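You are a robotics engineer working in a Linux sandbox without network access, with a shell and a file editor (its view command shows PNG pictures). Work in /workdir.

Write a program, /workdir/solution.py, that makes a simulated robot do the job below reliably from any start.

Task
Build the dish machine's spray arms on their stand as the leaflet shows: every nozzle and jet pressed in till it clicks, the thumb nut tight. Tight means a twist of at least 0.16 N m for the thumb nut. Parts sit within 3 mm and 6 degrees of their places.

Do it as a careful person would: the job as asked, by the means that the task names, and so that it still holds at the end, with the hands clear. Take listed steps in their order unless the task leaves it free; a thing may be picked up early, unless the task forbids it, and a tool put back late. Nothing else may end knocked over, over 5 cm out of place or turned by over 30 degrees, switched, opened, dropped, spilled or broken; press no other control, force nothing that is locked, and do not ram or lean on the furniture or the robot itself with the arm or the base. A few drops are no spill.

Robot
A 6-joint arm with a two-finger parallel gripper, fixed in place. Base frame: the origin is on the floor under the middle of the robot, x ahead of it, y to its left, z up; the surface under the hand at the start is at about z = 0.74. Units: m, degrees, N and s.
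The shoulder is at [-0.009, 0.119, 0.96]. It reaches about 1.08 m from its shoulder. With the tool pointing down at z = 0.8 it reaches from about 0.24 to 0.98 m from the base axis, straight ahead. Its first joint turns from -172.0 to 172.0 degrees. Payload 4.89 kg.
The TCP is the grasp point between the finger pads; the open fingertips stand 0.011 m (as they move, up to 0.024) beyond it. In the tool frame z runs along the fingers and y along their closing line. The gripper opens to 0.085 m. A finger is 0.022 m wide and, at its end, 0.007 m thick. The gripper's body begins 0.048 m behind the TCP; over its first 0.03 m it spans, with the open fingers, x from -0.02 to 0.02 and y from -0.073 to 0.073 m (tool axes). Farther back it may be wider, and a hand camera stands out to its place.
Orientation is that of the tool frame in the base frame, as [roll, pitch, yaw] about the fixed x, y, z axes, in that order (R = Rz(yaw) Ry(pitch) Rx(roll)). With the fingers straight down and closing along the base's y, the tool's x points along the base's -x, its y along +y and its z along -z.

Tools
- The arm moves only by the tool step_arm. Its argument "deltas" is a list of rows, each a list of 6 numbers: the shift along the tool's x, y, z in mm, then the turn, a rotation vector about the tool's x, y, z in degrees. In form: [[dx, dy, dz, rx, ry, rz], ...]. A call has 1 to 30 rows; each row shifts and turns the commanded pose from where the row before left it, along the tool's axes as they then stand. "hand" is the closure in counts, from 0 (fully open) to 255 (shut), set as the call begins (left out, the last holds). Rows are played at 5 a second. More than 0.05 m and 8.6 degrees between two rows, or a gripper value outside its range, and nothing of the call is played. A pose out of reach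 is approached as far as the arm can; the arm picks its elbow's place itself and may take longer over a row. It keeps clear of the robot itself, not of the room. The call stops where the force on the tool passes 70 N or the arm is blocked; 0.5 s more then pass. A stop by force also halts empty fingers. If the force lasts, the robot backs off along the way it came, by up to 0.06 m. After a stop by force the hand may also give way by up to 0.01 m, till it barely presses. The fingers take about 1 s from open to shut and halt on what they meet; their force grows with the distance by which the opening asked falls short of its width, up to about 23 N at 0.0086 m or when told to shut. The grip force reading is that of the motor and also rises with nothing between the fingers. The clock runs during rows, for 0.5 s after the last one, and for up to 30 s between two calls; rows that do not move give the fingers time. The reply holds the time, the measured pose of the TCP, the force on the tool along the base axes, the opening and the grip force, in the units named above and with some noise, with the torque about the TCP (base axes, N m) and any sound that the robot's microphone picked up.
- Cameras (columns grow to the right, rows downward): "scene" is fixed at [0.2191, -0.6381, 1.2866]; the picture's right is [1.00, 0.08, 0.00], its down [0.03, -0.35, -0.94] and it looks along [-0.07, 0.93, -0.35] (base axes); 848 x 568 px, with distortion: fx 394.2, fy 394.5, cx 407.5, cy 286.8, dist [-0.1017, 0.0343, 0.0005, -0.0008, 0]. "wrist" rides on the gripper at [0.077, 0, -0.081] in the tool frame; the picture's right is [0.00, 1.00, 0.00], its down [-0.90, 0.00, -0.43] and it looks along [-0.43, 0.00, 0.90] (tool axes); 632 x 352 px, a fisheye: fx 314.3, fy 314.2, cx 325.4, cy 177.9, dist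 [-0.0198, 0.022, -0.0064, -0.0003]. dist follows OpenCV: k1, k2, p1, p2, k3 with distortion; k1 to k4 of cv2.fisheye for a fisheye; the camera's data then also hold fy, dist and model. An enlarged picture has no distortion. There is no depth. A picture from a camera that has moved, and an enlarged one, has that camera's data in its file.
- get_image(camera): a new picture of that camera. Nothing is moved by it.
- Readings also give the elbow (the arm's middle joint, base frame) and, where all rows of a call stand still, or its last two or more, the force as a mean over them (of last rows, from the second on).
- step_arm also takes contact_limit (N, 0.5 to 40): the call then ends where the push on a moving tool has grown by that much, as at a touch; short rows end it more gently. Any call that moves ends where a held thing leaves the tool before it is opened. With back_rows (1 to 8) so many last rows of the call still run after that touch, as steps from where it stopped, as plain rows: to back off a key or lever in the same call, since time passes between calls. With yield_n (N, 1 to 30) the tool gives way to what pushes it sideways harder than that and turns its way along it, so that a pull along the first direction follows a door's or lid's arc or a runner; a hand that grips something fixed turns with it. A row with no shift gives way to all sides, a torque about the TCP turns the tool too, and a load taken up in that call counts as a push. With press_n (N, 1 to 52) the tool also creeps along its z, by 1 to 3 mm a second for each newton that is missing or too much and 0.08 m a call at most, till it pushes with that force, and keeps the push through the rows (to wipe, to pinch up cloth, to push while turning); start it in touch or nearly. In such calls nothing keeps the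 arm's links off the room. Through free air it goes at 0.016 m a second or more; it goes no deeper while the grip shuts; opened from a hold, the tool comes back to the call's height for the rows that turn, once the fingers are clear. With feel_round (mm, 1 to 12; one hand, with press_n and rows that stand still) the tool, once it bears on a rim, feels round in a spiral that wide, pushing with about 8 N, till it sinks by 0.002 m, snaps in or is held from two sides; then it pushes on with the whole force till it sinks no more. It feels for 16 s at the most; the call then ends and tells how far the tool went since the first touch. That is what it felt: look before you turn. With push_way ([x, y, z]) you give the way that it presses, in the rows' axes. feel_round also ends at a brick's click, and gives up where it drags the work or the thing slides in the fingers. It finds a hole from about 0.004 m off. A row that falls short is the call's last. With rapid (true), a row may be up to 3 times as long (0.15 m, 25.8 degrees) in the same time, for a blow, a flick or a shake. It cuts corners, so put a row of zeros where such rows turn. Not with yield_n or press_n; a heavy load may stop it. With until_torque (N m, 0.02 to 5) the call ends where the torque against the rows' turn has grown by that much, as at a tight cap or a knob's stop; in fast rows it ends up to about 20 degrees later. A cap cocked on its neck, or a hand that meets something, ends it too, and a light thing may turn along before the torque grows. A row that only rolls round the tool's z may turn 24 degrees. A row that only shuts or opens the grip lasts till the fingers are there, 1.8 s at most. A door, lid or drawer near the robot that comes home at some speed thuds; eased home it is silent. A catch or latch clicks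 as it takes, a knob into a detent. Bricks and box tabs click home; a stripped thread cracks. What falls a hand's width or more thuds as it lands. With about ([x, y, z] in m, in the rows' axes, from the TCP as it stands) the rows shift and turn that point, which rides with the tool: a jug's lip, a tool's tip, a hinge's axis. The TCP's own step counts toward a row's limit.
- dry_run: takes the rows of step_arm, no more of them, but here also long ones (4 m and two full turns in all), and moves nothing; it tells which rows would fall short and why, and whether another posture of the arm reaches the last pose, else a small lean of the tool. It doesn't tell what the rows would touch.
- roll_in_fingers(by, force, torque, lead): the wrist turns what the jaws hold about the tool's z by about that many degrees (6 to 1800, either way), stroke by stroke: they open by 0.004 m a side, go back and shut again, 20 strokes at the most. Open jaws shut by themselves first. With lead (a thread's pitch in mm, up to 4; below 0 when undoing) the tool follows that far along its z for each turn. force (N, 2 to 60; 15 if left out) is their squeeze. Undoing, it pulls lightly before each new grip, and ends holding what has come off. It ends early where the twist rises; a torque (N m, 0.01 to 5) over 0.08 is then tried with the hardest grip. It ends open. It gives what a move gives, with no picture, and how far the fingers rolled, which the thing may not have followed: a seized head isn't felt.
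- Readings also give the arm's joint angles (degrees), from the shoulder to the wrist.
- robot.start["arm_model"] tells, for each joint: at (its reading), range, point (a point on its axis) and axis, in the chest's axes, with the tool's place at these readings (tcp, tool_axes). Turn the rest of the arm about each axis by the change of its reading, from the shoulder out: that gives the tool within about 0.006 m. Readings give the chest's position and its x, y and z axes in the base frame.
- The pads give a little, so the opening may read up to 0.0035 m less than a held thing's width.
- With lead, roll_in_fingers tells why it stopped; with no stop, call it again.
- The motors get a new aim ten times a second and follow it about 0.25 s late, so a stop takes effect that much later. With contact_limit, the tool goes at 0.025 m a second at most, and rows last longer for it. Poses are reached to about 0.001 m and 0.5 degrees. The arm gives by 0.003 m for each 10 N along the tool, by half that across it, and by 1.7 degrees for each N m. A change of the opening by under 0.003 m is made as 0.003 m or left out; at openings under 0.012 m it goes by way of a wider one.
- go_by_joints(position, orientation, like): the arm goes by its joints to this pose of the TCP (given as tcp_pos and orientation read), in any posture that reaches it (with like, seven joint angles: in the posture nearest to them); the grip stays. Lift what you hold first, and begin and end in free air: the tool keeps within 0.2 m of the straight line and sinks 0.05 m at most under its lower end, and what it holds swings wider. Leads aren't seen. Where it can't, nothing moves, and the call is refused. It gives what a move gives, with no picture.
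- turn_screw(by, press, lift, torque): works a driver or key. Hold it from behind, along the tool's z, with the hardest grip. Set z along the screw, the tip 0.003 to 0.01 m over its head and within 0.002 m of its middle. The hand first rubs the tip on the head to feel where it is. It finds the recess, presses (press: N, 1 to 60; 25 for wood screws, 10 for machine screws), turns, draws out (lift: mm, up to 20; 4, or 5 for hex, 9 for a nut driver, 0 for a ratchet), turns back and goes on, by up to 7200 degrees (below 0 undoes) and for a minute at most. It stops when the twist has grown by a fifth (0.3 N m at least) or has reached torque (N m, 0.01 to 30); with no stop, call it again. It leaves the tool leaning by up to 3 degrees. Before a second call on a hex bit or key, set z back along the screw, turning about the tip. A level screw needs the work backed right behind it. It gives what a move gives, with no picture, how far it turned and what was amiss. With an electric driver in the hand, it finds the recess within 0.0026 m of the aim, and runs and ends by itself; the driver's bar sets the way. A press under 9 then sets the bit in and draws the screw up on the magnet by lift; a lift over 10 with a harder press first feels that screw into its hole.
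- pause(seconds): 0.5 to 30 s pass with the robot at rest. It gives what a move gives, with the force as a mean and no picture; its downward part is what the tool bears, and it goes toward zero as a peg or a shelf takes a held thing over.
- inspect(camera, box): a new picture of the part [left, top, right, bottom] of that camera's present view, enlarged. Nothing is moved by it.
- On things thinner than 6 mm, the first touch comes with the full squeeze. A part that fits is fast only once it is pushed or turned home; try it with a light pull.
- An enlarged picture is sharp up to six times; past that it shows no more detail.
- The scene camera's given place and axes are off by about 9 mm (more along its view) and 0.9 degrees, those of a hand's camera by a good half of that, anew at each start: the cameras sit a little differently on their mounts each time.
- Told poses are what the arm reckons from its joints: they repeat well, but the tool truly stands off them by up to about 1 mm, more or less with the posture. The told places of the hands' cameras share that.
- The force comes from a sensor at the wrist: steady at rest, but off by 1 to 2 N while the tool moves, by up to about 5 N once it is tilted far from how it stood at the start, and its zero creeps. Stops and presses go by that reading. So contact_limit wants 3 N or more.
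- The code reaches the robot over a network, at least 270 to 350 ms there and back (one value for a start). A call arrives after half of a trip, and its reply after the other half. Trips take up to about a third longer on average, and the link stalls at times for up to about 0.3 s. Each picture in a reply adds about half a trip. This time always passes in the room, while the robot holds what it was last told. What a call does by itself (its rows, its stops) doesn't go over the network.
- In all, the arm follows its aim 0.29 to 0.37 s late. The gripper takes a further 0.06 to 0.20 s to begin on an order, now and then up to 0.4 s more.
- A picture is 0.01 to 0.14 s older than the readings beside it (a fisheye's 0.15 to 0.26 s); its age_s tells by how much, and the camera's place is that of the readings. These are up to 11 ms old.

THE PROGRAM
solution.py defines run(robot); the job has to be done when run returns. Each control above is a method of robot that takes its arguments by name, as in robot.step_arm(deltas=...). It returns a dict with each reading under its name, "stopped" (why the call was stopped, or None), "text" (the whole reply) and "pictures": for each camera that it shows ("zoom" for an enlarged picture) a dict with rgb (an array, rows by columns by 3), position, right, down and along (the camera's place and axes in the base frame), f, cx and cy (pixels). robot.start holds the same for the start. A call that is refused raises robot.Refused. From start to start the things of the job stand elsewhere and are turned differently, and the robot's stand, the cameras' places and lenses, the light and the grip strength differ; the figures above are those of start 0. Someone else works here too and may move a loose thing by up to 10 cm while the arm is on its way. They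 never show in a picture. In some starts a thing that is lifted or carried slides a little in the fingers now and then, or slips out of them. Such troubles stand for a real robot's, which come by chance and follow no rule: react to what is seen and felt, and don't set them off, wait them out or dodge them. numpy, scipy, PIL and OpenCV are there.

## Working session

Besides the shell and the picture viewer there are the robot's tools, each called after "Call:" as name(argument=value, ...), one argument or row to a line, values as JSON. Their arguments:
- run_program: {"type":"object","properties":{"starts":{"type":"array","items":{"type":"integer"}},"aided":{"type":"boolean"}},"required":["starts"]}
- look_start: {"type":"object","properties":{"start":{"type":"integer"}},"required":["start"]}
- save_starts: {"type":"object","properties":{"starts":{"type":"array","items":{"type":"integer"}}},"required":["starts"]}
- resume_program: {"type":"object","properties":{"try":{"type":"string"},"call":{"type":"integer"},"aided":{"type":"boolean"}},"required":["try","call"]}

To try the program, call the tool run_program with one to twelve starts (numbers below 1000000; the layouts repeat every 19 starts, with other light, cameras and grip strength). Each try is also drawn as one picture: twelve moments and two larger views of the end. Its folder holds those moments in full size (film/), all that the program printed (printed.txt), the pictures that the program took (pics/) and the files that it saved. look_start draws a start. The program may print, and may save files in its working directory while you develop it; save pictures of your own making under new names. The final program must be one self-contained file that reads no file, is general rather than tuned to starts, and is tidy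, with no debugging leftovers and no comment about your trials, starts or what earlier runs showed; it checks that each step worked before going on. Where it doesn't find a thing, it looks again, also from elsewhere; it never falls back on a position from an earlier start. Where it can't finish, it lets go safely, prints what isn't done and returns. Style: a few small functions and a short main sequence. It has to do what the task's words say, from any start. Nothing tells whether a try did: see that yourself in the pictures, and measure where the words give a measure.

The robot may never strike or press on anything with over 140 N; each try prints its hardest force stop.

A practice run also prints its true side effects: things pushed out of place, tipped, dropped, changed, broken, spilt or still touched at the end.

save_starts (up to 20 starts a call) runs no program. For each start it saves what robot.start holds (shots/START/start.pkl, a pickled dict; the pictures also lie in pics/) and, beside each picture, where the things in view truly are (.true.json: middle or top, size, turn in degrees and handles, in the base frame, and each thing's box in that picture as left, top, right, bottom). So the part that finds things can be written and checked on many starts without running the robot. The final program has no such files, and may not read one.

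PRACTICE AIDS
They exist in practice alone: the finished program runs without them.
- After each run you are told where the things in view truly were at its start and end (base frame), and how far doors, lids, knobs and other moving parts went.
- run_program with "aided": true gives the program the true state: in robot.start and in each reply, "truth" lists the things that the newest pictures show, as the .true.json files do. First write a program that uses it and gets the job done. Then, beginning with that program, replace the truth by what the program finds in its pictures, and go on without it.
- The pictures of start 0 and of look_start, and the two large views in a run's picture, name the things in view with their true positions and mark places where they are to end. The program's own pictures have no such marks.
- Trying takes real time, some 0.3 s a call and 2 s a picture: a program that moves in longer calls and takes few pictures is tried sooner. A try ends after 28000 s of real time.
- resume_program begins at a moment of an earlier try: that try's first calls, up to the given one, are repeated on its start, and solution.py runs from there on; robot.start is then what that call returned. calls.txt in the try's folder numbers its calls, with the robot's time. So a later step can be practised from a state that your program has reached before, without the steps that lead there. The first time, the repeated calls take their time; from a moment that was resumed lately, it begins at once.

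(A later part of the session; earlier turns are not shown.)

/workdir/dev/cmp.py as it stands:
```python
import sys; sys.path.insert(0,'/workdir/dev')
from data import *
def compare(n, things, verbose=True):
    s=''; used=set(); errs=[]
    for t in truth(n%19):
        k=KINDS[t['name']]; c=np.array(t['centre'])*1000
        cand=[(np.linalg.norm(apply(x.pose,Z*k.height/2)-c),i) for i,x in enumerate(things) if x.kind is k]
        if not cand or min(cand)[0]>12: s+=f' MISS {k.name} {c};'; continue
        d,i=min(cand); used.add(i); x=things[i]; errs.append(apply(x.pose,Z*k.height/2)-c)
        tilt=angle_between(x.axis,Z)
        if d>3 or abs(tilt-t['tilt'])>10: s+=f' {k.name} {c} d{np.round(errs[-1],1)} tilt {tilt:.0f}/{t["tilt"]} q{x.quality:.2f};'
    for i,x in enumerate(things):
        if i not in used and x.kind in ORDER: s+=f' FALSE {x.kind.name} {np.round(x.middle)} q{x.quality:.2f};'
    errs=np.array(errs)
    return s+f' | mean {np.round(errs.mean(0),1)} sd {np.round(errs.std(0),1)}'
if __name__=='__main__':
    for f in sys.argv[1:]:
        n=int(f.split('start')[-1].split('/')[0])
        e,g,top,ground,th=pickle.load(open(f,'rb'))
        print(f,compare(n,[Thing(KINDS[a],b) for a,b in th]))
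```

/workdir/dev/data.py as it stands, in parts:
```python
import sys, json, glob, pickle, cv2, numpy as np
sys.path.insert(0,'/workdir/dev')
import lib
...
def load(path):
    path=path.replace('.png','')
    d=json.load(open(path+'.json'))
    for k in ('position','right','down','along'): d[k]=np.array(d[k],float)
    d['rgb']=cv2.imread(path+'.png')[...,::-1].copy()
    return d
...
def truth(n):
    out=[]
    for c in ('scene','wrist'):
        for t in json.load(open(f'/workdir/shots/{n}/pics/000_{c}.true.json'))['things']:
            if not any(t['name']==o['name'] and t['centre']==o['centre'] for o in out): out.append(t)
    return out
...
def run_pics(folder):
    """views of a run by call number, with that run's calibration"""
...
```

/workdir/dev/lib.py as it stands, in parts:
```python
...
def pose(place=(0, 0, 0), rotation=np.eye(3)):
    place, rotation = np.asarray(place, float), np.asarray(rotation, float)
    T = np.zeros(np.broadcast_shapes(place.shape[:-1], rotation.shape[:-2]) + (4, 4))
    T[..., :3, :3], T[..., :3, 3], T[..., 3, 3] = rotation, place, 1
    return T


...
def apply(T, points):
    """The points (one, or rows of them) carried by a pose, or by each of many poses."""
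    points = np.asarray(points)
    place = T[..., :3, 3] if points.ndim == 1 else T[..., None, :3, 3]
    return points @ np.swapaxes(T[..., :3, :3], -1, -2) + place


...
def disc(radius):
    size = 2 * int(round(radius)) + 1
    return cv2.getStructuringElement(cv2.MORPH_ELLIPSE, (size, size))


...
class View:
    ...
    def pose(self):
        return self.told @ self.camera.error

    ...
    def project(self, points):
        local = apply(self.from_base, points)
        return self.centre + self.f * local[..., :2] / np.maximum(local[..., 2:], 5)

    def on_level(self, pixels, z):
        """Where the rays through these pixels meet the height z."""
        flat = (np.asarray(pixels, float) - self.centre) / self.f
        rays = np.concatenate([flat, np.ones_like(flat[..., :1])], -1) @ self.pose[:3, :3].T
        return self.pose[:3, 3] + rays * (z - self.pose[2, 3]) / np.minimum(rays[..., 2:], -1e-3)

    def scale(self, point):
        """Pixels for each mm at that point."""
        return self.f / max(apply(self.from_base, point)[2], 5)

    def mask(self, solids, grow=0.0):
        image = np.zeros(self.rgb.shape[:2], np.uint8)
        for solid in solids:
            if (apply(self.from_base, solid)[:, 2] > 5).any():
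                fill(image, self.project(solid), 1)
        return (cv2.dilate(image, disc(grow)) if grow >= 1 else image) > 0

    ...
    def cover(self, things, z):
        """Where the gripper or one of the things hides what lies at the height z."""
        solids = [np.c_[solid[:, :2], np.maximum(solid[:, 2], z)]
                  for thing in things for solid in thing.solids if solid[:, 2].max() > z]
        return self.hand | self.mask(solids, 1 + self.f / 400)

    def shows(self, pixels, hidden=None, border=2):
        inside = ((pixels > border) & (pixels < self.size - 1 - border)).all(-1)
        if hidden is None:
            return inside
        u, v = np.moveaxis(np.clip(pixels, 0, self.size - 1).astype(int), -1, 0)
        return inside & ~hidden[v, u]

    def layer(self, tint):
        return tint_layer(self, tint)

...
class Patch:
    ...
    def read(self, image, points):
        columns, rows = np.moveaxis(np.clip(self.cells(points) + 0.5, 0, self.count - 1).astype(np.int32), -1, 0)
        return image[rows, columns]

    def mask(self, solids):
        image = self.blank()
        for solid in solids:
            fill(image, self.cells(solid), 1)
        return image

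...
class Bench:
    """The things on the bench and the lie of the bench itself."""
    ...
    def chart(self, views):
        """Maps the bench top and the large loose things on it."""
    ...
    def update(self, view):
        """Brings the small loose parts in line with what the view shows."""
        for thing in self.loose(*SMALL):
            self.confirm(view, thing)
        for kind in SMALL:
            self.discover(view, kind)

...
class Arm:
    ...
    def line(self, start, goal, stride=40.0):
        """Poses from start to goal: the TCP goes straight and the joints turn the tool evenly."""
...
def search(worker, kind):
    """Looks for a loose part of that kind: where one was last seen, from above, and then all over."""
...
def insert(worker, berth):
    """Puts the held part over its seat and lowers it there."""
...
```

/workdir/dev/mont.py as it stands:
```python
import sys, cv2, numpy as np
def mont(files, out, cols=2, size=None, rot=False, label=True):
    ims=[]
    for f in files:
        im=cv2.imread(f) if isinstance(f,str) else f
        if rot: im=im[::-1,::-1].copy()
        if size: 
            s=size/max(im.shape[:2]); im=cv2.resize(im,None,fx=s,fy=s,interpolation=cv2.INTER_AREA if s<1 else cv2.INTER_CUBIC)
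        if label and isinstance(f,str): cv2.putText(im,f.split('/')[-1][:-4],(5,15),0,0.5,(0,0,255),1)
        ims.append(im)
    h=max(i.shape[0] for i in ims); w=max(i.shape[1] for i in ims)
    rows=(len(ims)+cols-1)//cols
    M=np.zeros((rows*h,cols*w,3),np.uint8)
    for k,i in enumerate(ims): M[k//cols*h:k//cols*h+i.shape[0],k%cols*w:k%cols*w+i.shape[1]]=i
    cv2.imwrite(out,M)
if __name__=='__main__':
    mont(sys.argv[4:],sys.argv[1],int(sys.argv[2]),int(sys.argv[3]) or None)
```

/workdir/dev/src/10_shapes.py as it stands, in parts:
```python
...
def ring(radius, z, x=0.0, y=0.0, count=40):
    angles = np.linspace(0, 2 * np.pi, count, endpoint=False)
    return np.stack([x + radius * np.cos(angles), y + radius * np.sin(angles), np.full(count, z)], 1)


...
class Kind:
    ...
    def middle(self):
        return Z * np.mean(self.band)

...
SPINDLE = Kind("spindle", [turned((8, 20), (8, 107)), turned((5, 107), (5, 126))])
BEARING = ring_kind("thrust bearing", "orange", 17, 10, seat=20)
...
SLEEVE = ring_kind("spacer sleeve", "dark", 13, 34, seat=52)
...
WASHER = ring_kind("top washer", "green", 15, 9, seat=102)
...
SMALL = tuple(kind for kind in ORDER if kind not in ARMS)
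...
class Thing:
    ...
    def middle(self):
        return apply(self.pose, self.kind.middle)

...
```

Call:
run_program(
  starts=[29,30,31,32,33,34,35,36,37],
)

```text
start 29: the program ran to its end; ended at 123 s after 49 calls; force stops 0; side effects: none; picture: runs/024_start29/film.png
truly, at the start (base frame, m): wash arm middle [0.796, -0.244, 0.751], turned 137.0 degrees; rinse arm middle [0.569, -0.238, 0.748], turned -175.0 degrees; thrust bearing middle [0.536, -0.58, 0.745], turned -66.0 degrees; spacer sleeve middle [0.34, -0.384, 0.757], turned -58.0 degrees; top washer middle [0.359, -0.466, 0.744], turned 71.0 degrees; wash nozzle middle [0.282, -0.767, 0.75], turned -106.0 degrees; wash nozzle middle [0.389, -0.547, 0.75], turned 24.0 degrees; wash nozzle middle [0.428, -0.403, 0.75], turned -30.0 degrees; wash nozzle middle [0.371, -0.785, 0.75], turned -75.0 degrees; wash nozzle middle [0.2, -0.458, 0.75], turned 11.0 degrees; wash nozzle middle [0.303, -0.64, 0.758], turned -80.0 degrees; rinse jet middle [0.242, -0.697, 0.748], turned 180.0 degrees; rinse jet middle [0.26, -0.487, 0.756], turned -127.0 degrees; rinse jet middle [0.143, -0.589, 0.748], turned -167.0 degrees; rinse jet middle [0.192, -0.631, 0.748], turned -135.0 degrees; thumb nut middle [0.282, -0.849, 0.749], turned -105.0 degrees
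truly, at the end (base frame, m): wash arm middle [0.796, -0.244, 0.751], turned 137.0 degrees; rinse arm middle [0.569, -0.238, 0.748], turned -175.0 degrees; thrust bearing middle [0.536, -0.58, 0.745], turned -66.0 degrees; spacer sleeve middle [0.34, -0.384, 0.757], turned -58.0 degrees; top washer middle [0.359, -0.466, 0.744], turned 71.0 degrees; wash nozzle middle [0.282, -0.767, 0.75], turned -106.0 degrees; wash nozzle middle [0.389, -0.547, 0.75], turned 24.0 degrees; wash nozzle middle [0.428, -0.403, 0.75], turned -30.0 degrees; wash nozzle middle [0.371, -0.785, 0.75], turned -75.0 degrees; wash nozzle middle [0.2, -0.458, 0.75], turned 11.0 degrees; wash nozzle middle [0.303, -0.64, 0.758], turned -80.0 degrees; rinse jet middle [0.242, -0.697, 0.748], turned 180.0 degrees; rinse jet middle [0.26, -0.487, 0.756], turned -127.0 degrees; rinse jet middle [0.143, -0.589, 0.748], turned -167.0 degrees; rinse jet middle [0.192, -0.631, 0.748], turned -135.0 degrees; thumb nut middle [0.282, -0.849, 0.749], turned -105.0 degrees
[17] sweep 
[49] survey -> stand [ 544.8 -403.5  741. ] cam [ 1.6 -1.9 -5.7] [-0.4  0.2  0.3] counts [1, 1, 1, 1, 6, 1, 1, 4, 1, 1] cpu 35

start 30: the program ran to its end; ended at 125 s after 47 calls; force stops 0; side effects: none; picture: runs/024_start30/film.png
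truly, at the start (base frame, m): wash arm middle [0.43, 0.357, 0.751], turned -109.0 degrees; rinse arm middle [0.269, 0.581, 0.748], turned -22.0 degrees; thrust bearing middle [0.786, -0.144, 0.749], turned 151.0 degrees; spacer sleeve middle [0.785, 0.238, 0.757], turned -33.0 degrees; top washer middle [0.536, 0.222, 0.75], turned 67.0 degrees; wash nozzle middle [0.633, 0.08, 0.75], turned 28.0 degrees; wash nozzle middle [0.902, -0.047, 0.75], turned 1.0 degrees; wash nozzle middle [0.583, 0.279, 0.75], turned -153.0 degrees; wash nozzle middle [0.766, 0.128, 0.75], turned -25.0 degrees; wash nozzle middle [0.96, 0.007, 0.75], turned -170.0 degrees; wash nozzle middle [0.651, -0.103, 0.75], turned -19.0 degrees; rinse jet middle [0.937, 0.056, 0.756], turned -40.0 degrees; rinse jet middle [0.582, 0.042, 0.748], turned 123.0 degrees; rinse jet middle [0.722, -0.002, 0.756], turned -179.0 degrees; rinse jet middle [0.745, 0.216, 0.748], turned -20.0 degrees; thumb nut middle [0.708, -0.169, 0.749], turned -127.0 degrees
truly, at the end (base frame, m): wash arm middle [0.43, 0.357, 0.751], turned -109.0 degrees; rinse arm middle [0.269, 0.581, 0.748], turned -22.0 degrees; thrust bearing middle [0.786, -0.144, 0.749], turned 151.0 degrees; spacer sleeve middle [0.785, 0.238, 0.757], turned -33.0 degrees; top washer middle [0.536, 0.222, 0.75], turned 67.0 degrees; wash nozzle middle [0.633, 0.08, 0.75], turned 28.0 degrees; wash nozzle middle [0.902, -0.047, 0.75], turned 1.0 degrees; wash nozzle middle [0.583, 0.279, 0.75], turned -153.0 degrees; wash nozzle middle [0.766, 0.128, 0.75], turned -25.0 degrees; wash nozzle middle [0.96, 0.007, 0.75], turned -170.0 degrees; wash nozzle middle [0.651, -0.103, 0.75], turned -19.0 degrees; rinse jet middle [0.937, 0.056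, 0.756], turned -40.0 degrees; rinse jet middle [0.582, 0.042, 0.748], turned 123.0 degrees; rinse jet middle [0.722, -0.002, 0.756], turned -179.0 degrees; rinse jet middle [0.745, 0.216, 0.748], turned -20.0 degrees; thumb nut middle [0.708, -0.169, 0.749], turned -127.0 degrees
[17] sweep 
[47] survey -> stand [580.5 226.2 741.6] cam [ 2.7 -1.   0.6] [ 0.1 -0.1  0. ] counts [1, 1, 1, 1, 6, 1, 1, 4, 1, 1] cpu 36

start 31: the program ran to its end; ended at 123 s after 49 calls; force stops 0; side effects: none; picture: runs/024_start31/film.png
truly, at the start (base frame, m): wash arm middle [0.486, 0.425, 0.751], turned 42.0 degrees; rinse arm middle [0.51, 0.599, 0.748], turned -116.0 degrees; thrust bearing middle [0.729, -0.132, 0.745], turned -77.0 degrees; spacer sleeve middle [0.776, 0.168, 0.757], turned -57.0 degrees; top washer middle [0.837, 0.251, 0.744], turned 157.0 degrees; wash nozzle middle [1.003, 0.107, 0.75], turned 179.0 degrees; wash nozzle middle [0.88, -0.08, 0.75], turned 111.0 degrees; wash nozzle middle [0.659, -0.07, 0.75], turned 8.0 degrees; wash nozzle middle [1.016, 0.029, 0.75], turned -67.0 degrees; wash nozzle middle [0.863, -0.038, 0.758], turned 11.0 degrees; wash nozzle middle [0.59, 0.139, 0.75], turned 101.0 degrees; rinse jet middle [0.852, -0.136, 0.748], turned 83.0 degrees; rinse jet middle [0.749, 0.273, 0.748], turned -138.0 degrees; rinse jet middle [0.904, 0.228, 0.748], turned 94.0 degrees; rinse jet middle [0.602, -0.015, 0.748], turned 99.0 degrees; thumb nut middle [0.657, 0.105, 0.749], turned -103.0 degrees
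truly, at the end (base frame, m): wash arm middle [0.486, 0.425, 0.751], turned 42.0 degrees; rinse arm middle [0.51, 0.599, 0.748], turned -116.0 degrees; thrust bearing middle [0.729, -0.132, 0.745], turned -77.0 degrees; spacer sleeve middle [0.776, 0.168, 0.757], turned -57.0 degrees; top washer middle [0.837, 0.251, 0.744], turned 157.0 degrees; wash nozzle middle [1.003, 0.107, 0.75], turned 179.0 degrees; wash nozzle middle [0.88, -0.08, 0.75], turned 111.0 degrees; wash nozzle middle [0.659, -0.07, 0.75], turned 8.0 degrees; wash nozzle middle [1.016, 0.029, 0.75], turned -67.0 degrees; wash nozzle middle [0.863, -0.038, 0.758], turned 11.0 degrees; wash nozzle middle [0.59, 0.139, 0.75], turned 101.0 degrees; rinse jet middle [0.852, -0.136, 0.748], turned 83.0 degrees; rinse jet middle [0.749, 0.273, 0.748], turned -138.0 degrees; rinse jet middle [0.904, 0.228, 0.748], turned 94.0 degrees; rinse jet middle [0.602, -0.015, 0.748], turned 99.0 degrees; thumb nut middle [0.657, 0.105, 0.749], turned -103.0 degrees
[17] sweep 
[49] survey -> stand [615.5 262.  741.2] cam [ 4.6 -0.7  4.9] [-0.3 -0.3 -0.1] counts [1, 1, 1, 1, 6, 1, 1, 4, 1, 1] cpu 35

start 32: the program ran to its end; ended at 118 s after 45 calls; force stops 0; side effects: none; picture: runs/024_start32/film.png
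truly, at the start (base frame, m): wash arm middle [0.286, 0.346, 0.751], turned -129.0 degrees; rinse arm middle [0.111, 0.453, 0.748], turned -97.0 degrees; thrust bearing middle [0.626, 0.201, 0.745], turned 10.0 degrees; spacer sleeve middle [0.784, -0.113, 0.757], turned 145.0 degrees; top washer middle [0.435, 0.01, 0.744], turned -149.0 degrees; wash nozzle middle [0.512, 0.15, 0.756], turned 67.0 degrees; wash nozzle middle [0.517, 0.04, 0.75], turned -7.0 degrees; wash nozzle middle [0.517, -0.123, 0.75], turned 124.0 degrees; wash nozzle middle [0.711, -0.164, 0.75], turned 28.0 degrees; wash nozzle middle [0.855, -0.056, 0.75], turned 177.0 degrees; wash nozzle middle [0.727, 0.158, 0.75], turned 60.0 degrees; rinse jet middle [0.502, -0.001, 0.748], turned -43.0 degrees; rinse jet middle [0.546, -0.017, 0.75], turned 135.0 degrees; rinse jet middle [0.708, 0.214, 0.748], turned -66.0 degrees; rinse jet middle [0.453, 0.072, 0.748], turned 22.0 degrees; thumb nut middle [0.902, 0.045, 0.749], turned 104.0 degrees
truly, at the end (base frame, m): wash arm middle [0.286, 0.346, 0.751], turned -129.0 degrees; rinse arm middle [0.111, 0.453, 0.748], turned -97.0 degrees; thrust bearing middle [0.626, 0.201, 0.745], turned 10.0 degrees; spacer sleeve middle [0.784, -0.113, 0.757], turned 145.0 degrees; top washer middle [0.435, 0.01, 0.744], turned -149.0 degrees; wash nozzle middle [0.512, 0.15, 0.756], turned 67.0 degrees; wash nozzle middle [0.517, 0.04, 0.75], turned -7.0 degrees; wash nozzle middle [0.517, -0.123, 0.75], turned 124.0 degrees; wash nozzle middle [0.711, -0.164, 0.75], turned 28.0 degrees; wash nozzle middle [0.855, -0.056, 0.75], turned 177.0 degrees; wash nozzle middle [0.727, 0.158, 0.75], turned 60.0 degrees; rinse jet middle [0.502, -0.001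, 0.748], turned -43.0 degrees; rinse jet middle [0.546, -0.017, 0.75], turned 135.0 degrees; rinse jet middle [0.708, 0.214, 0.748], turned -66.0 degrees; rinse jet middle [0.453, 0.072, 0.748], turned 22.0 degrees; thumb nut middle [0.902, 0.045, 0.749], turned 104.0 degrees
[17] sweep 
[45] survey -> stand [474.3 191.3 741.5] cam [-8.3  3.8 -6.2] [ 0.  -0.  -0.5] counts [1, 1, 1, 1, 6, 0, 1, 4, 1, 1] cpu 37

start 33: the program ran to its end; ended at 141 s after 55 calls; force stops 0; side effects: none; picture: runs/024_start33/film.png
truly, at the start (base frame, m): wash arm middle [0.378, 0.577, 0.751], turned -149.0 degrees; rinse arm middle [0.259, 0.676, 0.748], turned -136.0 degrees; thrust bearing middle [0.601, 0.469, 0.752], turned 136.0 degrees; spacer sleeve middle [0.605, 0.247, 0.757], turned -93.0 degrees; top washer middle [0.433, 0.278, 0.744], turned 52.0 degrees; wash nozzle middle [0.721, 0.275, 0.75], turned -171.0 degrees; wash nozzle middle [0.66, 0.398, 0.75], turned 112.0 degrees; wash nozzle middle [0.727, 0.19, 0.758], turned 105.0 degrees; wash nozzle middle [0.892, 0.152, 0.75], turned 58.0 degrees; wash nozzle middle [0.582, 0.122, 0.75], turned -77.0 degrees; wash nozzle middle [0.695, -0.009, 0.75], turned 32.0 degrees; rinse jet middle [0.644, 0.009, 0.748], turned -139.0 degrees; rinse jet middle [0.555, 0.273, 0.748], turned 33.0 degrees; rinse jet middle [0.738, 0.383, 0.748], turned 65.0 degrees; rinse jet middle [0.61, 0.331, 0.754], turned 133.0 degrees; thumb nut middle [0.957, 0.351, 0.749], turned -159.0 degrees
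truly, at the end (base frame, m): wash arm middle [0.378, 0.577, 0.751], turned -149.0 degrees; rinse arm middle [0.259, 0.676, 0.748], turned -136.0 degrees; thrust bearing middle [0.601, 0.469, 0.752], turned 136.0 degrees; spacer sleeve middle [0.605, 0.247, 0.757], turned -93.0 degrees; top washer middle [0.433, 0.278, 0.744], turned 52.0 degrees; wash nozzle middle [0.721, 0.275, 0.75], turned -171.0 degrees; wash nozzle middle [0.66, 0.398, 0.75], turned 112.0 degrees; wash nozzle middle [0.727, 0.19, 0.758], turned 105.0 degrees; wash nozzle middle [0.892, 0.152, 0.75], turned 58.0 degrees; wash nozzle middle [0.582, 0.122, 0.75], turned -77.0 degrees; wash nozzle middle [0.695, -0.009, 0.75], turned 32.0 degrees; rinse jet middle [0.644, 0.009, 0.748], turned -139.0 degrees; rinse jet middle [0.555, 0.273, 0.748], turned 33.0 degrees; rinse jet middle [0.738, 0.383, 0.748], turned 65.0 degrees; rinse jet middle [0.61, 0.331, 0.754], turned 133.0 degrees; thumb nut middle [0.957, 0.351, 0.749], turned -159.0 degrees
[19] sweep 
[55] survey -> stand [544.5 403.1 740.8] cam [ 1.4  1.5 -7.9] [ 0.1 -0.3  0. ] counts [1, 1, 1, 1, 6, 1, 1, 4, 1, 1] cpu 38

start 34: the program ran to its end; ended at 127 s after 49 calls; force stops 0; side effects: none; picture: runs/024_start34/film.png
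truly, at the start (base frame, m): wash arm middle [0.639, 0.358, 0.751], turned 115.0 degrees; rinse arm middle [0.243, 0.577, 0.748], turned 14.0 degrees; thrust bearing middle [0.616, -0.079, 0.745], turned -10.0 degrees; spacer sleeve middle [0.573, -0.019, 0.757], turned -170.0 degrees; top washer middle [0.38, 0.246, 0.744], turned 150.0 degrees; wash nozzle middle [0.793, -0.014, 0.75], turned -33.0 degrees; wash nozzle middle [0.805, -0.061, 0.75], turned -25.0 degrees; wash nozzle middle [0.846, 0.078, 0.758], turned 44.0 degrees; wash nozzle middle [0.577, 0.06, 0.75], turned 46.0 degrees; wash nozzle middle [0.542, 0.142, 0.75], turned -66.0 degrees; wash nozzle middle [0.897, 0.201, 0.75], turned -99.0 degrees; rinse jet middle [0.913, 0.082, 0.748], turned -11.0 degrees; rinse jet middle [0.541, 0.25, 0.754], turned 27.0 degrees; rinse jet middle [0.912, 0.159, 0.748], turned -101.0 degrees; rinse jet middle [0.506, 0.161, 0.748], turned -28.0 degrees; thumb nut middle [0.714, 0.065, 0.757], turned -51.0 degrees
truly, at the end (base frame, m): wash arm middle [0.639, 0.358, 0.751], turned 115.0 degrees; rinse arm middle [0.243, 0.577, 0.748], turned 14.0 degrees; thrust bearing middle [0.616, -0.079, 0.745], turned -10.0 degrees; spacer sleeve middle [0.573, -0.019, 0.757], turned -170.0 degrees; top washer middle [0.38, 0.246, 0.744], turned 150.0 degrees; wash nozzle middle [0.793, -0.014, 0.75], turned -33.0 degrees; wash nozzle middle [0.805, -0.061, 0.75], turned -25.0 degrees; wash nozzle middle [0.846, 0.078, 0.758], turned 44.0 degrees; wash nozzle middle [0.577, 0.06, 0.75], turned 46.0 degrees; wash nozzle middle [0.542, 0.142, 0.75], turned -66.0 degrees; wash nozzle middle [0.897, 0.201, 0.75], turned -99.0 degrees; rinse jet middle [0.913,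 0.082, 0.748], turned -11.0 degrees; rinse jet middle [0.541, 0.25, 0.754], turned 27.0 degrees; rinse jet middle [0.912, 0.159, 0.748], turned -101.0 degrees; rinse jet middle [0.506, 0.161, 0.748], turned -28.0 degrees; thumb nut middle [0.714, 0.065, 0.757], turned -51.0 degrees
[19] sweep 
[49] survey -> stand [509.3 297.1 741.6] cam [3.4 3.1 4.9] [-0.2 -0.1  0. ] counts [1, 1, 0, 1, 6, 0, 1, 4, 1, 1] cpu 37

start 35: the program ran to its end; ended at 130 s after 49 calls; force stops 0; side effects: none; picture: runs/024_start35/film.png
truly, at the start (base frame, m): wash arm middle [0.272, 0.63, 0.751], turned 109.0 degrees; rinse arm middle [0.092, 0.609, 0.748], turned -55.0 degrees; thrust bearing middle [0.716, -0.05, 0.745], turned -98.0 degrees; spacer sleeve middle [0.439, 0.207, 0.757], turned 91.0 degrees; top washer middle [0.651, 0.262, 0.744], turned 22.0 degrees; wash nozzle middle [0.593, 0.365, 0.75], turned 93.0 degrees; wash nozzle middle [0.583, 0.212, 0.75], turned -149.0 degrees; wash nozzle middle [0.542, 0.2, 0.756], turned 49.0 degrees; wash nozzle middle [0.703, 0.236, 0.75], turned 160.0 degrees; wash nozzle middle [0.799, 0.038, 0.75], turned -42.0 degrees; wash nozzle middle [0.715, 0.284, 0.75], turned -114.0 degrees; rinse jet middle [0.482, 0.048, 0.748], turned 162.0 degrees; rinse jet middle [0.424, 0.041, 0.748], turned 88.0 degrees; rinse jet middle [0.666, -0.089, 0.748], turned 105.0 degrees; rinse jet middle [0.502, -0.063, 0.748], turned -61.0 degrees; thumb nut middle [0.476, -0.018, 0.749], turned -117.0 degrees
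truly, at the end (base frame, m): wash arm middle [0.272, 0.63, 0.751], turned 109.0 degrees; rinse arm middle [0.092, 0.609, 0.748], turned -55.0 degrees; thrust bearing middle [0.716, -0.05, 0.745], turned -98.0 degrees; spacer sleeve middle [0.439, 0.207, 0.757], turned 91.0 degrees; top washer middle [0.651, 0.262, 0.744], turned 22.0 degrees; wash nozzle middle [0.593, 0.365, 0.75], turned 93.0 degrees; wash nozzle middle [0.583, 0.212, 0.75], turned -149.0 degrees; wash nozzle middle [0.542, 0.2, 0.756], turned 49.0 degrees; wash nozzle middle [0.703, 0.236, 0.75], turned 160.0 degrees; wash nozzle middle [0.799, 0.038, 0.75], turned -42.0 degrees; wash nozzle middle [0.715, 0.284, 0.75], turned -114.0 degrees; rinse jet middle [0.482, 0.048, 0.748], turned 162.0 degrees; rinse jet middle [0.424, 0.041, 0.748], turned 88.0 degrees; rinse jet middle [0.666, -0.089, 0.748], turned 105.0 degrees; thumb nut middle [0.476, -0.018, 0.749], turned -117.0 degrees; spray arm leaflet middle [0.732, 0.5, 0.873], turned -44.0 degrees
[17] sweep 
[49] survey -> stand [438.8 296.9 741.3] cam [-2.9  0.6  4.7] [ 0.   0.1 -0.1] counts [1, 1, 1, 1, 6, 1, 1, 4, 1, 1] cpu 37

start 36: the program ran to its end; ended at 112 s after 43 calls; force stops 0; side effects: none; picture: runs/024_start36/film.png
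truly, at the start (base frame, m): wash arm middle [0.398, 0.387, 0.751], turned 37.0 degrees; rinse arm middle [0.285, 0.456, 0.748], turned -153.0 degrees; thrust bearing middle [0.614, 0.095, 0.745], turned 168.0 degrees; spacer sleeve middle [1.029, -0.01, 0.757], turned -18.0 degrees; top washer middle [0.94, 0.025, 0.752], turned -126.0 degrees; wash nozzle middle [0.477, 0.23, 0.75], turned -25.0 degrees; wash nozzle middle [0.927, -0.063, 0.75], turned -60.0 degrees; wash nozzle middle [0.622, -0.005, 0.75], turned -44.0 degrees; wash nozzle middle [0.579, 0.329, 0.75], turned -61.0 degrees; wash nozzle middle [0.73, 0.065, 0.75], turned -138.0 degrees; wash nozzle middle [0.87, 0.204, 0.75], turned -75.0 degrees; rinse jet middle [0.684, 0.077, 0.748], turned -113.0 degrees; rinse jet middle [0.897, 0.124, 0.748], turned -137.0 degrees; rinse jet middle [0.757, 0.205, 0.748], turned 37.0 degrees; rinse jet middle [0.739, 0.13, 0.748], turned 143.0 degrees; thumb nut middle [0.578, 0.043, 0.749], turned -110.0 degrees
truly, at the end (base frame, m): wash arm middle [0.398, 0.387, 0.751], turned 37.0 degrees; rinse arm middle [0.285, 0.456, 0.748], turned -153.0 degrees; thrust bearing middle [0.614, 0.095, 0.745], turned 168.0 degrees; spacer sleeve middle [1.029, -0.01, 0.757], turned -18.0 degrees; top washer middle [0.94, 0.025, 0.752], turned -126.0 degrees; wash nozzle middle [0.477, 0.23, 0.75], turned -25.0 degrees; wash nozzle middle [0.927, -0.063, 0.75], turned -60.0 degrees; wash nozzle middle [0.622, -0.005, 0.75], turned -44.0 degrees; wash nozzle middle [0.579, 0.329, 0.75], turned -61.0 degrees; wash nozzle middle [0.73, 0.065, 0.75], turned -138.0 degrees; wash nozzle middle [0.87, 0.204, 0.75], turned -75.0 degrees; rinse jet middle [0.684,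 0.077, 0.748], turned -113.0 degrees; rinse jet middle [0.897, 0.124, 0.748], turned -137.0 degrees; rinse jet middle [0.757, 0.205, 0.748], turned 37.0 degrees; rinse jet middle [0.739, 0.13, 0.748], turned 143.0 degrees; thumb nut middle [0.578, 0.043, 0.749], turned -110.0 degrees
[17] sweep 
[43] survey -> stand [579.3 227.1 740.7] cam [ 3.2  5.8 -7.8] [ 0.  -0.1 -0. ] counts [1, 1, 0, 1, 5, 1, 1, 4, 1, 1] cpu 34

start 37: the program ran to its end; ended at 125 s after 49 calls; force stops 0; side effects: none; picture: runs/024_start37/film.png
truly, at the start (base frame, m): wash arm middle [0.49, 0.312, 0.751], turned -67.0 degrees; rinse arm middle [0.487, 0.677, 0.748], turned 25.0 degrees; thrust bearing middle [0.699, 0.063, 0.745], turned 142.0 degrees; spacer sleeve middle [0.827, 0.227, 0.757], turned -110.0 degrees; top washer middle [0.729, 0.291, 0.744], turned 172.0 degrees; wash nozzle middle [0.977, 0.037, 0.75], turned -102.0 degrees; wash nozzle middle [0.61, 0.07, 0.75], turned -63.0 degrees; wash nozzle middle [1.026, 0.141, 0.75], turned 22.0 degrees; wash nozzle middle [0.85, -0.044, 0.758], turned -76.0 degrees; wash nozzle middle [0.921, -0.068, 0.75], turned 137.0 degrees; wash nozzle middle [0.808, -0.102, 0.75], turned -43.0 degrees; rinse jet middle [0.767, 0.114, 0.748], turned 15.0 degrees; rinse jet middle [0.763, -0.047, 0.748], turned -125.0 degrees; rinse jet middle [1.022, 0.05, 0.748], turned 111.0 degrees; rinse jet middle [0.662, 0.114, 0.748], turned 168.0 degrees; thumb nut middle [0.719, 0.141, 0.749], turned 32.0 degrees
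truly, at the end (base frame, m): wash arm middle [0.49, 0.312, 0.751], turned -67.0 degrees; rinse arm middle [0.487, 0.677, 0.748], turned 25.0 degrees; thrust bearing middle [0.699, 0.063, 0.745], turned 142.0 degrees; spacer sleeve middle [0.827, 0.227, 0.757], turned -110.0 degrees; top washer middle [0.729, 0.291, 0.744], turned 172.0 degrees; wash nozzle middle [0.977, 0.037, 0.75], turned -102.0 degrees; wash nozzle middle [0.61, 0.07, 0.75], turned -63.0 degrees; wash nozzle middle [1.026, 0.141, 0.75], turned 22.0 degrees; wash nozzle middle [0.85, -0.044, 0.758], turned -76.0 degrees; wash nozzle middle [0.921, -0.068, 0.75], turned 137.0 degrees; wash nozzle middle [0.808, -0.102, 0.75], turned -43.0 degrees; rinse jet middle [0.767, 0.114, 0.748], turned 15.0 degrees; rinse jet middle [0.763, -0.047, 0.748], turned -125.0 degrees; rinse jet middle [1.022, 0.05, 0.748], turned 111.0 degrees; rinse jet middle [0.662, 0.114, 0.748], turned 168.0 degrees; thumb nut middle [0.719, 0.141, 0.749], turned 32.0 degrees
[19] sweep 
[49] survey -> stand [650.5 297.5 741.2] cam [-4.4 -2.8 10.9] [-0.2 -0.3 -0. ] counts [1, 1, 1, 1, 6, 0, 1, 4, 1, 1] cpu 35
```

```bash
cd /workdir; python3 dev/cmp.py runs/024_*/bench.pkl
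cat > dev/t_survey.py <<'EOF'
import sys; sys.path.insert(0,'/workdir/dev')
from data import *
from cmp import compare
import time
def dataset(n):
    folder=glob.glob(f'/workdir/runs/02[34]_start{n}')[0]
    vs,th=run_pics(folder)
    sweep_at=int(re.search(r'\[(\d+)\] sweep',open(folder+'/printed.txt').read()).group(1))
    calls=sorted(vs)
    cal=[vs[c] for c in calls if c<=sweep_at][-6:]
    rest=[vs[c] for c in calls if c>sweep_at]
    high=[v for v in rest if abs(v.tool[2,3]-1140)<3]
    close=[v for v in rest if v not in high]
    return th,cal,high,close
def replay(n,log=False):
    th,cal,high,close=dataset(n)
    b=Bench(th[0]); b.things[1:]=[Thing(SPINDLE,th[0].pose)]
    b.chart(cal+high)
    for v in cal+high: 
        b.update(v)
    far=compare(n,b.things)
    for v in close: b.update(v)
    return b,far,compare(n,b.things)
if __name__=='__main__':
    from multiprocessing import Pool
    def one(n):
        t=time.process_time(); b,far,near=replay(n)
        return f'{n} far:{far.split("|")[0]}\n   near:{near} cpu {time.process_time()-t:.0f}'
    with Pool(2) as p:
        for s in p.imap(one,[int(a) for a in sys.argv[1:]] or range(19,38)): print(s,flush=True)
EOF
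python3 - <<'EOF'
import sys; sys.path.insert(0,'/workdir/dev')
from t_survey import *
# crops of missed things
cases=[(19,'spacer sleeve'),(21,'thrust bearing'),(21,'spacer sleeve'),(21,'top washer'),(22,'thrust bearing'),(22,'spacer sleeve'),(26,'thrust bearing'),(27,'spacer sleeve'),(32,'spacer sleeve'),(34,'thrust bearing'),(36,'thrust bearing'),(37,'spacer sleeve')]
ims=[]
for n,name in cases:
    th,cal,high,close=dataset(n)
    c=[np.array(t['centre'])*1000 for t in truth(n%19) if t['name']==name][0]
    vs=[v for v in cal+high+close if v.shows(v.project(c),v.hand,border=12)]
    vs.sort(key=lambda v:-v.scale(c))
    for v in (vs[0],[v for v in vs if v in high][0]):
        u,w=v.project(c); h=int(40*v.scale(c))
        im=cv2.getRectSubPix(np.clip(v.rgb*v.camera.gain,0,255).astype(np.uint8)[...,::-1].copy(),(2*h,2*h),(float(u),float(w)))
        im=cv2.resize(im,(200,200),interpolation=cv2.INTER_CUBIC)
        cv2.putText(im,f'{n} s{v.scale(c):.1f}',(2,14),0,0.5,(0,0,255),1)
        ims.append(im)
cv2.imwrite('v/miss.png',np.vstack([np.hstack(ims[i:i+6]) for i in range(0,24,6)]))
EOF
```

```text
runs/024_start29/bench.pkl  | mean [ 0.  -0.8  1.1] sd [0.4 0.3 0.2]
runs/024_start30/bench.pkl  spacer sleeve [785. 238. 757.] d[ 2.3 -2.3  1.2] tilt 8/0 q0.00; top washer [536. 222. 750.] d[ 0.  -1.1 -3.4] tilt 16/23 q0.00; | mean [ 0.5 -0.7  1. ] sd [0.6 0.7 1.4]
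runs/024_start31/bench.pkl  | mean [0.5 0.1 1.2] sd [0.4 0.6 0.2]
runs/024_start32/bench.pkl  MISS spacer sleeve [ 784. -112.  757.]; | mean [0.5 0.4 1.3] sd [0.3 0.5 0.4]
runs/024_start33/bench.pkl  | mean [0.1 0.3 0.6] sd [0.4 0.4 0.3]
runs/024_start34/bench.pkl  MISS thrust bearing [616. -79. 745.]; MISS spacer sleeve [573. -19. 757.]; | mean [ 0.2 -0.2  1.5] sd [0.6 0.6 0.3]
runs/024_start35/bench.pkl  | mean [ 0.5 -0.   1.2] sd [0.4 0.5 0.2]
runs/024_start36/bench.pkl  MISS thrust bearing [614.  95. 745.]; MISS wash nozzle [579. 329. 750.]; | mean [-0.6  0.2  0.6] sd [0.4 0.6 0.3]
runs/024_start37/bench.pkl  MISS spacer sleeve [827. 227. 757.]; | mean [0.2 0.7 1.1] sd [0.4 0.3 0.2]
```

View /workdir/v/miss.png

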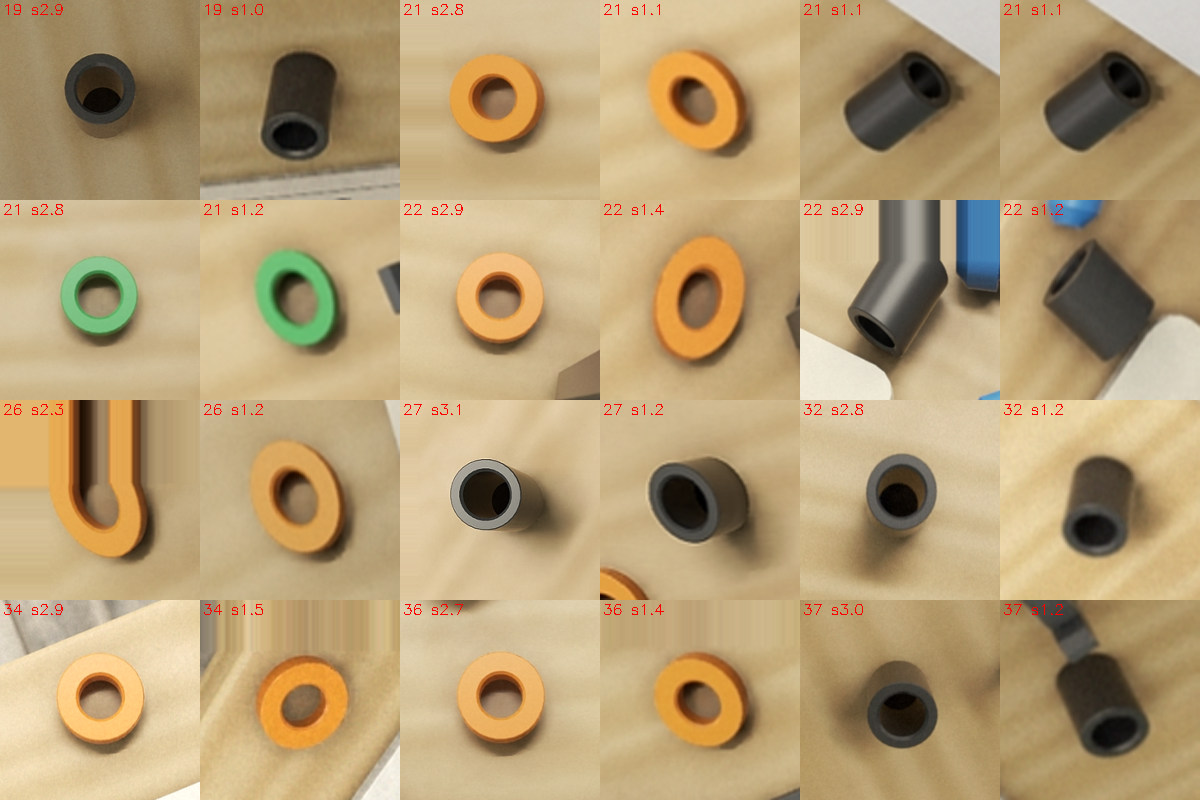

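```bash
cd /workdir && cat > dev/t_col.py <<'EOF'
import sys; sys.path.insert(0,'/workdir/dev')
from t_survey import *
rng=np.random.default_rng(0)
out={}
def add(k,x,n=150):
    if len(x)>10: out.setdefault(k,[]).append(x[rng.integers(0,len(x),n)])
for n in range(19,38):
    th,cal,high,close=dataset(n)
    b=Bench(th[0])
    things=[t for t in th if t.kind not in (BEARING,WASHER,SLEEVE)]
    rings=[]
    for t in truth(n%19):
        k=KINDS[t['name']]
        if k in (BEARING,WASHER,SLEEVE):
            c=np.array(t['centre'])*1000+Z
            found=[x for x in th if x.kind is k and np.linalg.norm(x.middle-c)<6]
            if t['tilt']<3: rings.append(Thing(k,pose(c-k.middle)))
            elif found: rings+=found
            else: things.append(Thing(SLEEVE,pose(c-k.middle)@np.diag([1.6,1.6,1,1]))); things[-1].seated=True
    top=np.minimum(pickle.load(open(glob.glob(f'/workdir/runs/02[34]_start{n}/bench.pkl')[0],'rb'))[2],1)
    for v in cal+high+close:
        L=v.layer('log')
        for t in things+rings:
            if t.kind not in SMALL or t.seated or not v.shows(v.project(t.middle),border=10): continue
            m=v.mask(t.solids).astype(np.uint8)
            m=cv2.erode(m,disc(1.5*v.scale(t.middle)))>0
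            if t.kind in (BEARING,WASHER): m&=~v.mask([apply(t.pose,ring(9.5,t.kind.height))])
            m&=~v.cover([o for o in things+rings if o is not t],t.middle[2])
            add(t.kind.name,L[m])
        px=rng.integers(0,600,(1500,2)); 
        pts=v.on_level(px,741)
        ok=(b.patch.read(cv2.erode(top,disc(5)),pts)>0)&~v.cover(things+rings,700)[px[:,1],px[:,0]]
        add('wood',L[px[ok,1],px[ok,0]],400)
pickle.dump(out,open('dev/col.pkl','wb'))
EOF
python3 dev/t_col.py && python3 - <<'EOF'
import pickle,numpy as np,cv2
out=pickle.load(open('/workdir/dev/col.pkl','rb'))
cols={'wood':(60,120,150),'thrust bearing':(0,140,255),'top washer':(0,200,0),'wash nozzle':(255,80,0),'rinse jet':(0,0,255),'spacer sleeve':(0,0,0)}
ims=[]
def plot(fx,fy,xr,yr,keys,lab):
    im=np.full((600,600,3),255,np.uint8)
    for g in np.arange(-3,7,0.2):
        x=int((g-xr[0])/(xr[1]-xr[0])*600); y=int(600-(g-yr[0])/(yr[1]-yr[0])*600)
        cv2.line(im,(x,0),(x,600),(225,225,225)); cv2.line(im,(0,y),(600,y),(225,225,225))
        cv2.putText(im,f'{g:.1f}',(x,595),0,0.35,(0,0,0)); cv2.putText(im,f'{g:.1f}',(0,y),0,0.35,(0,0,0))
    for k in keys:
        a=np.vstack(out[k]); a=a[np.random.randint(0,len(a),30000 if k=='wood' else 12000)]
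        x=((fx(a)-xr[0])/(xr[1]-xr[0])*600).astype(int); y=(600-(fy(a)-yr[0])/(yr[1]-yr[0])*600).astype(int)
        ok=(x>=0)&(x<600)&(y>=0)&(y<600); im[y[ok],x[ok]]=cols[k]
    cv2.putText(im,lab,(200,15),0,0.5,(0,0,0))
    ims.append(im)
plot(lambda a:a[:,0]-a[:,1],lambda a:a[:,1]-a[:,2],(-1,1.4),(-0.8,1.4),[k for k in cols if 'sleeve' not in k],'x r-g, y g-b')
plot(lambda a:a[:,0]-a[:,1],lambda a:a[:,0],(-0.2,0.8),(3,6),['wood','thrust bearing','spacer sleeve'],'x r-g, y r')
cv2.imwrite('/workdir/v/col.png',np.hstack(ims))
EOF
```

```text
(no output)
```

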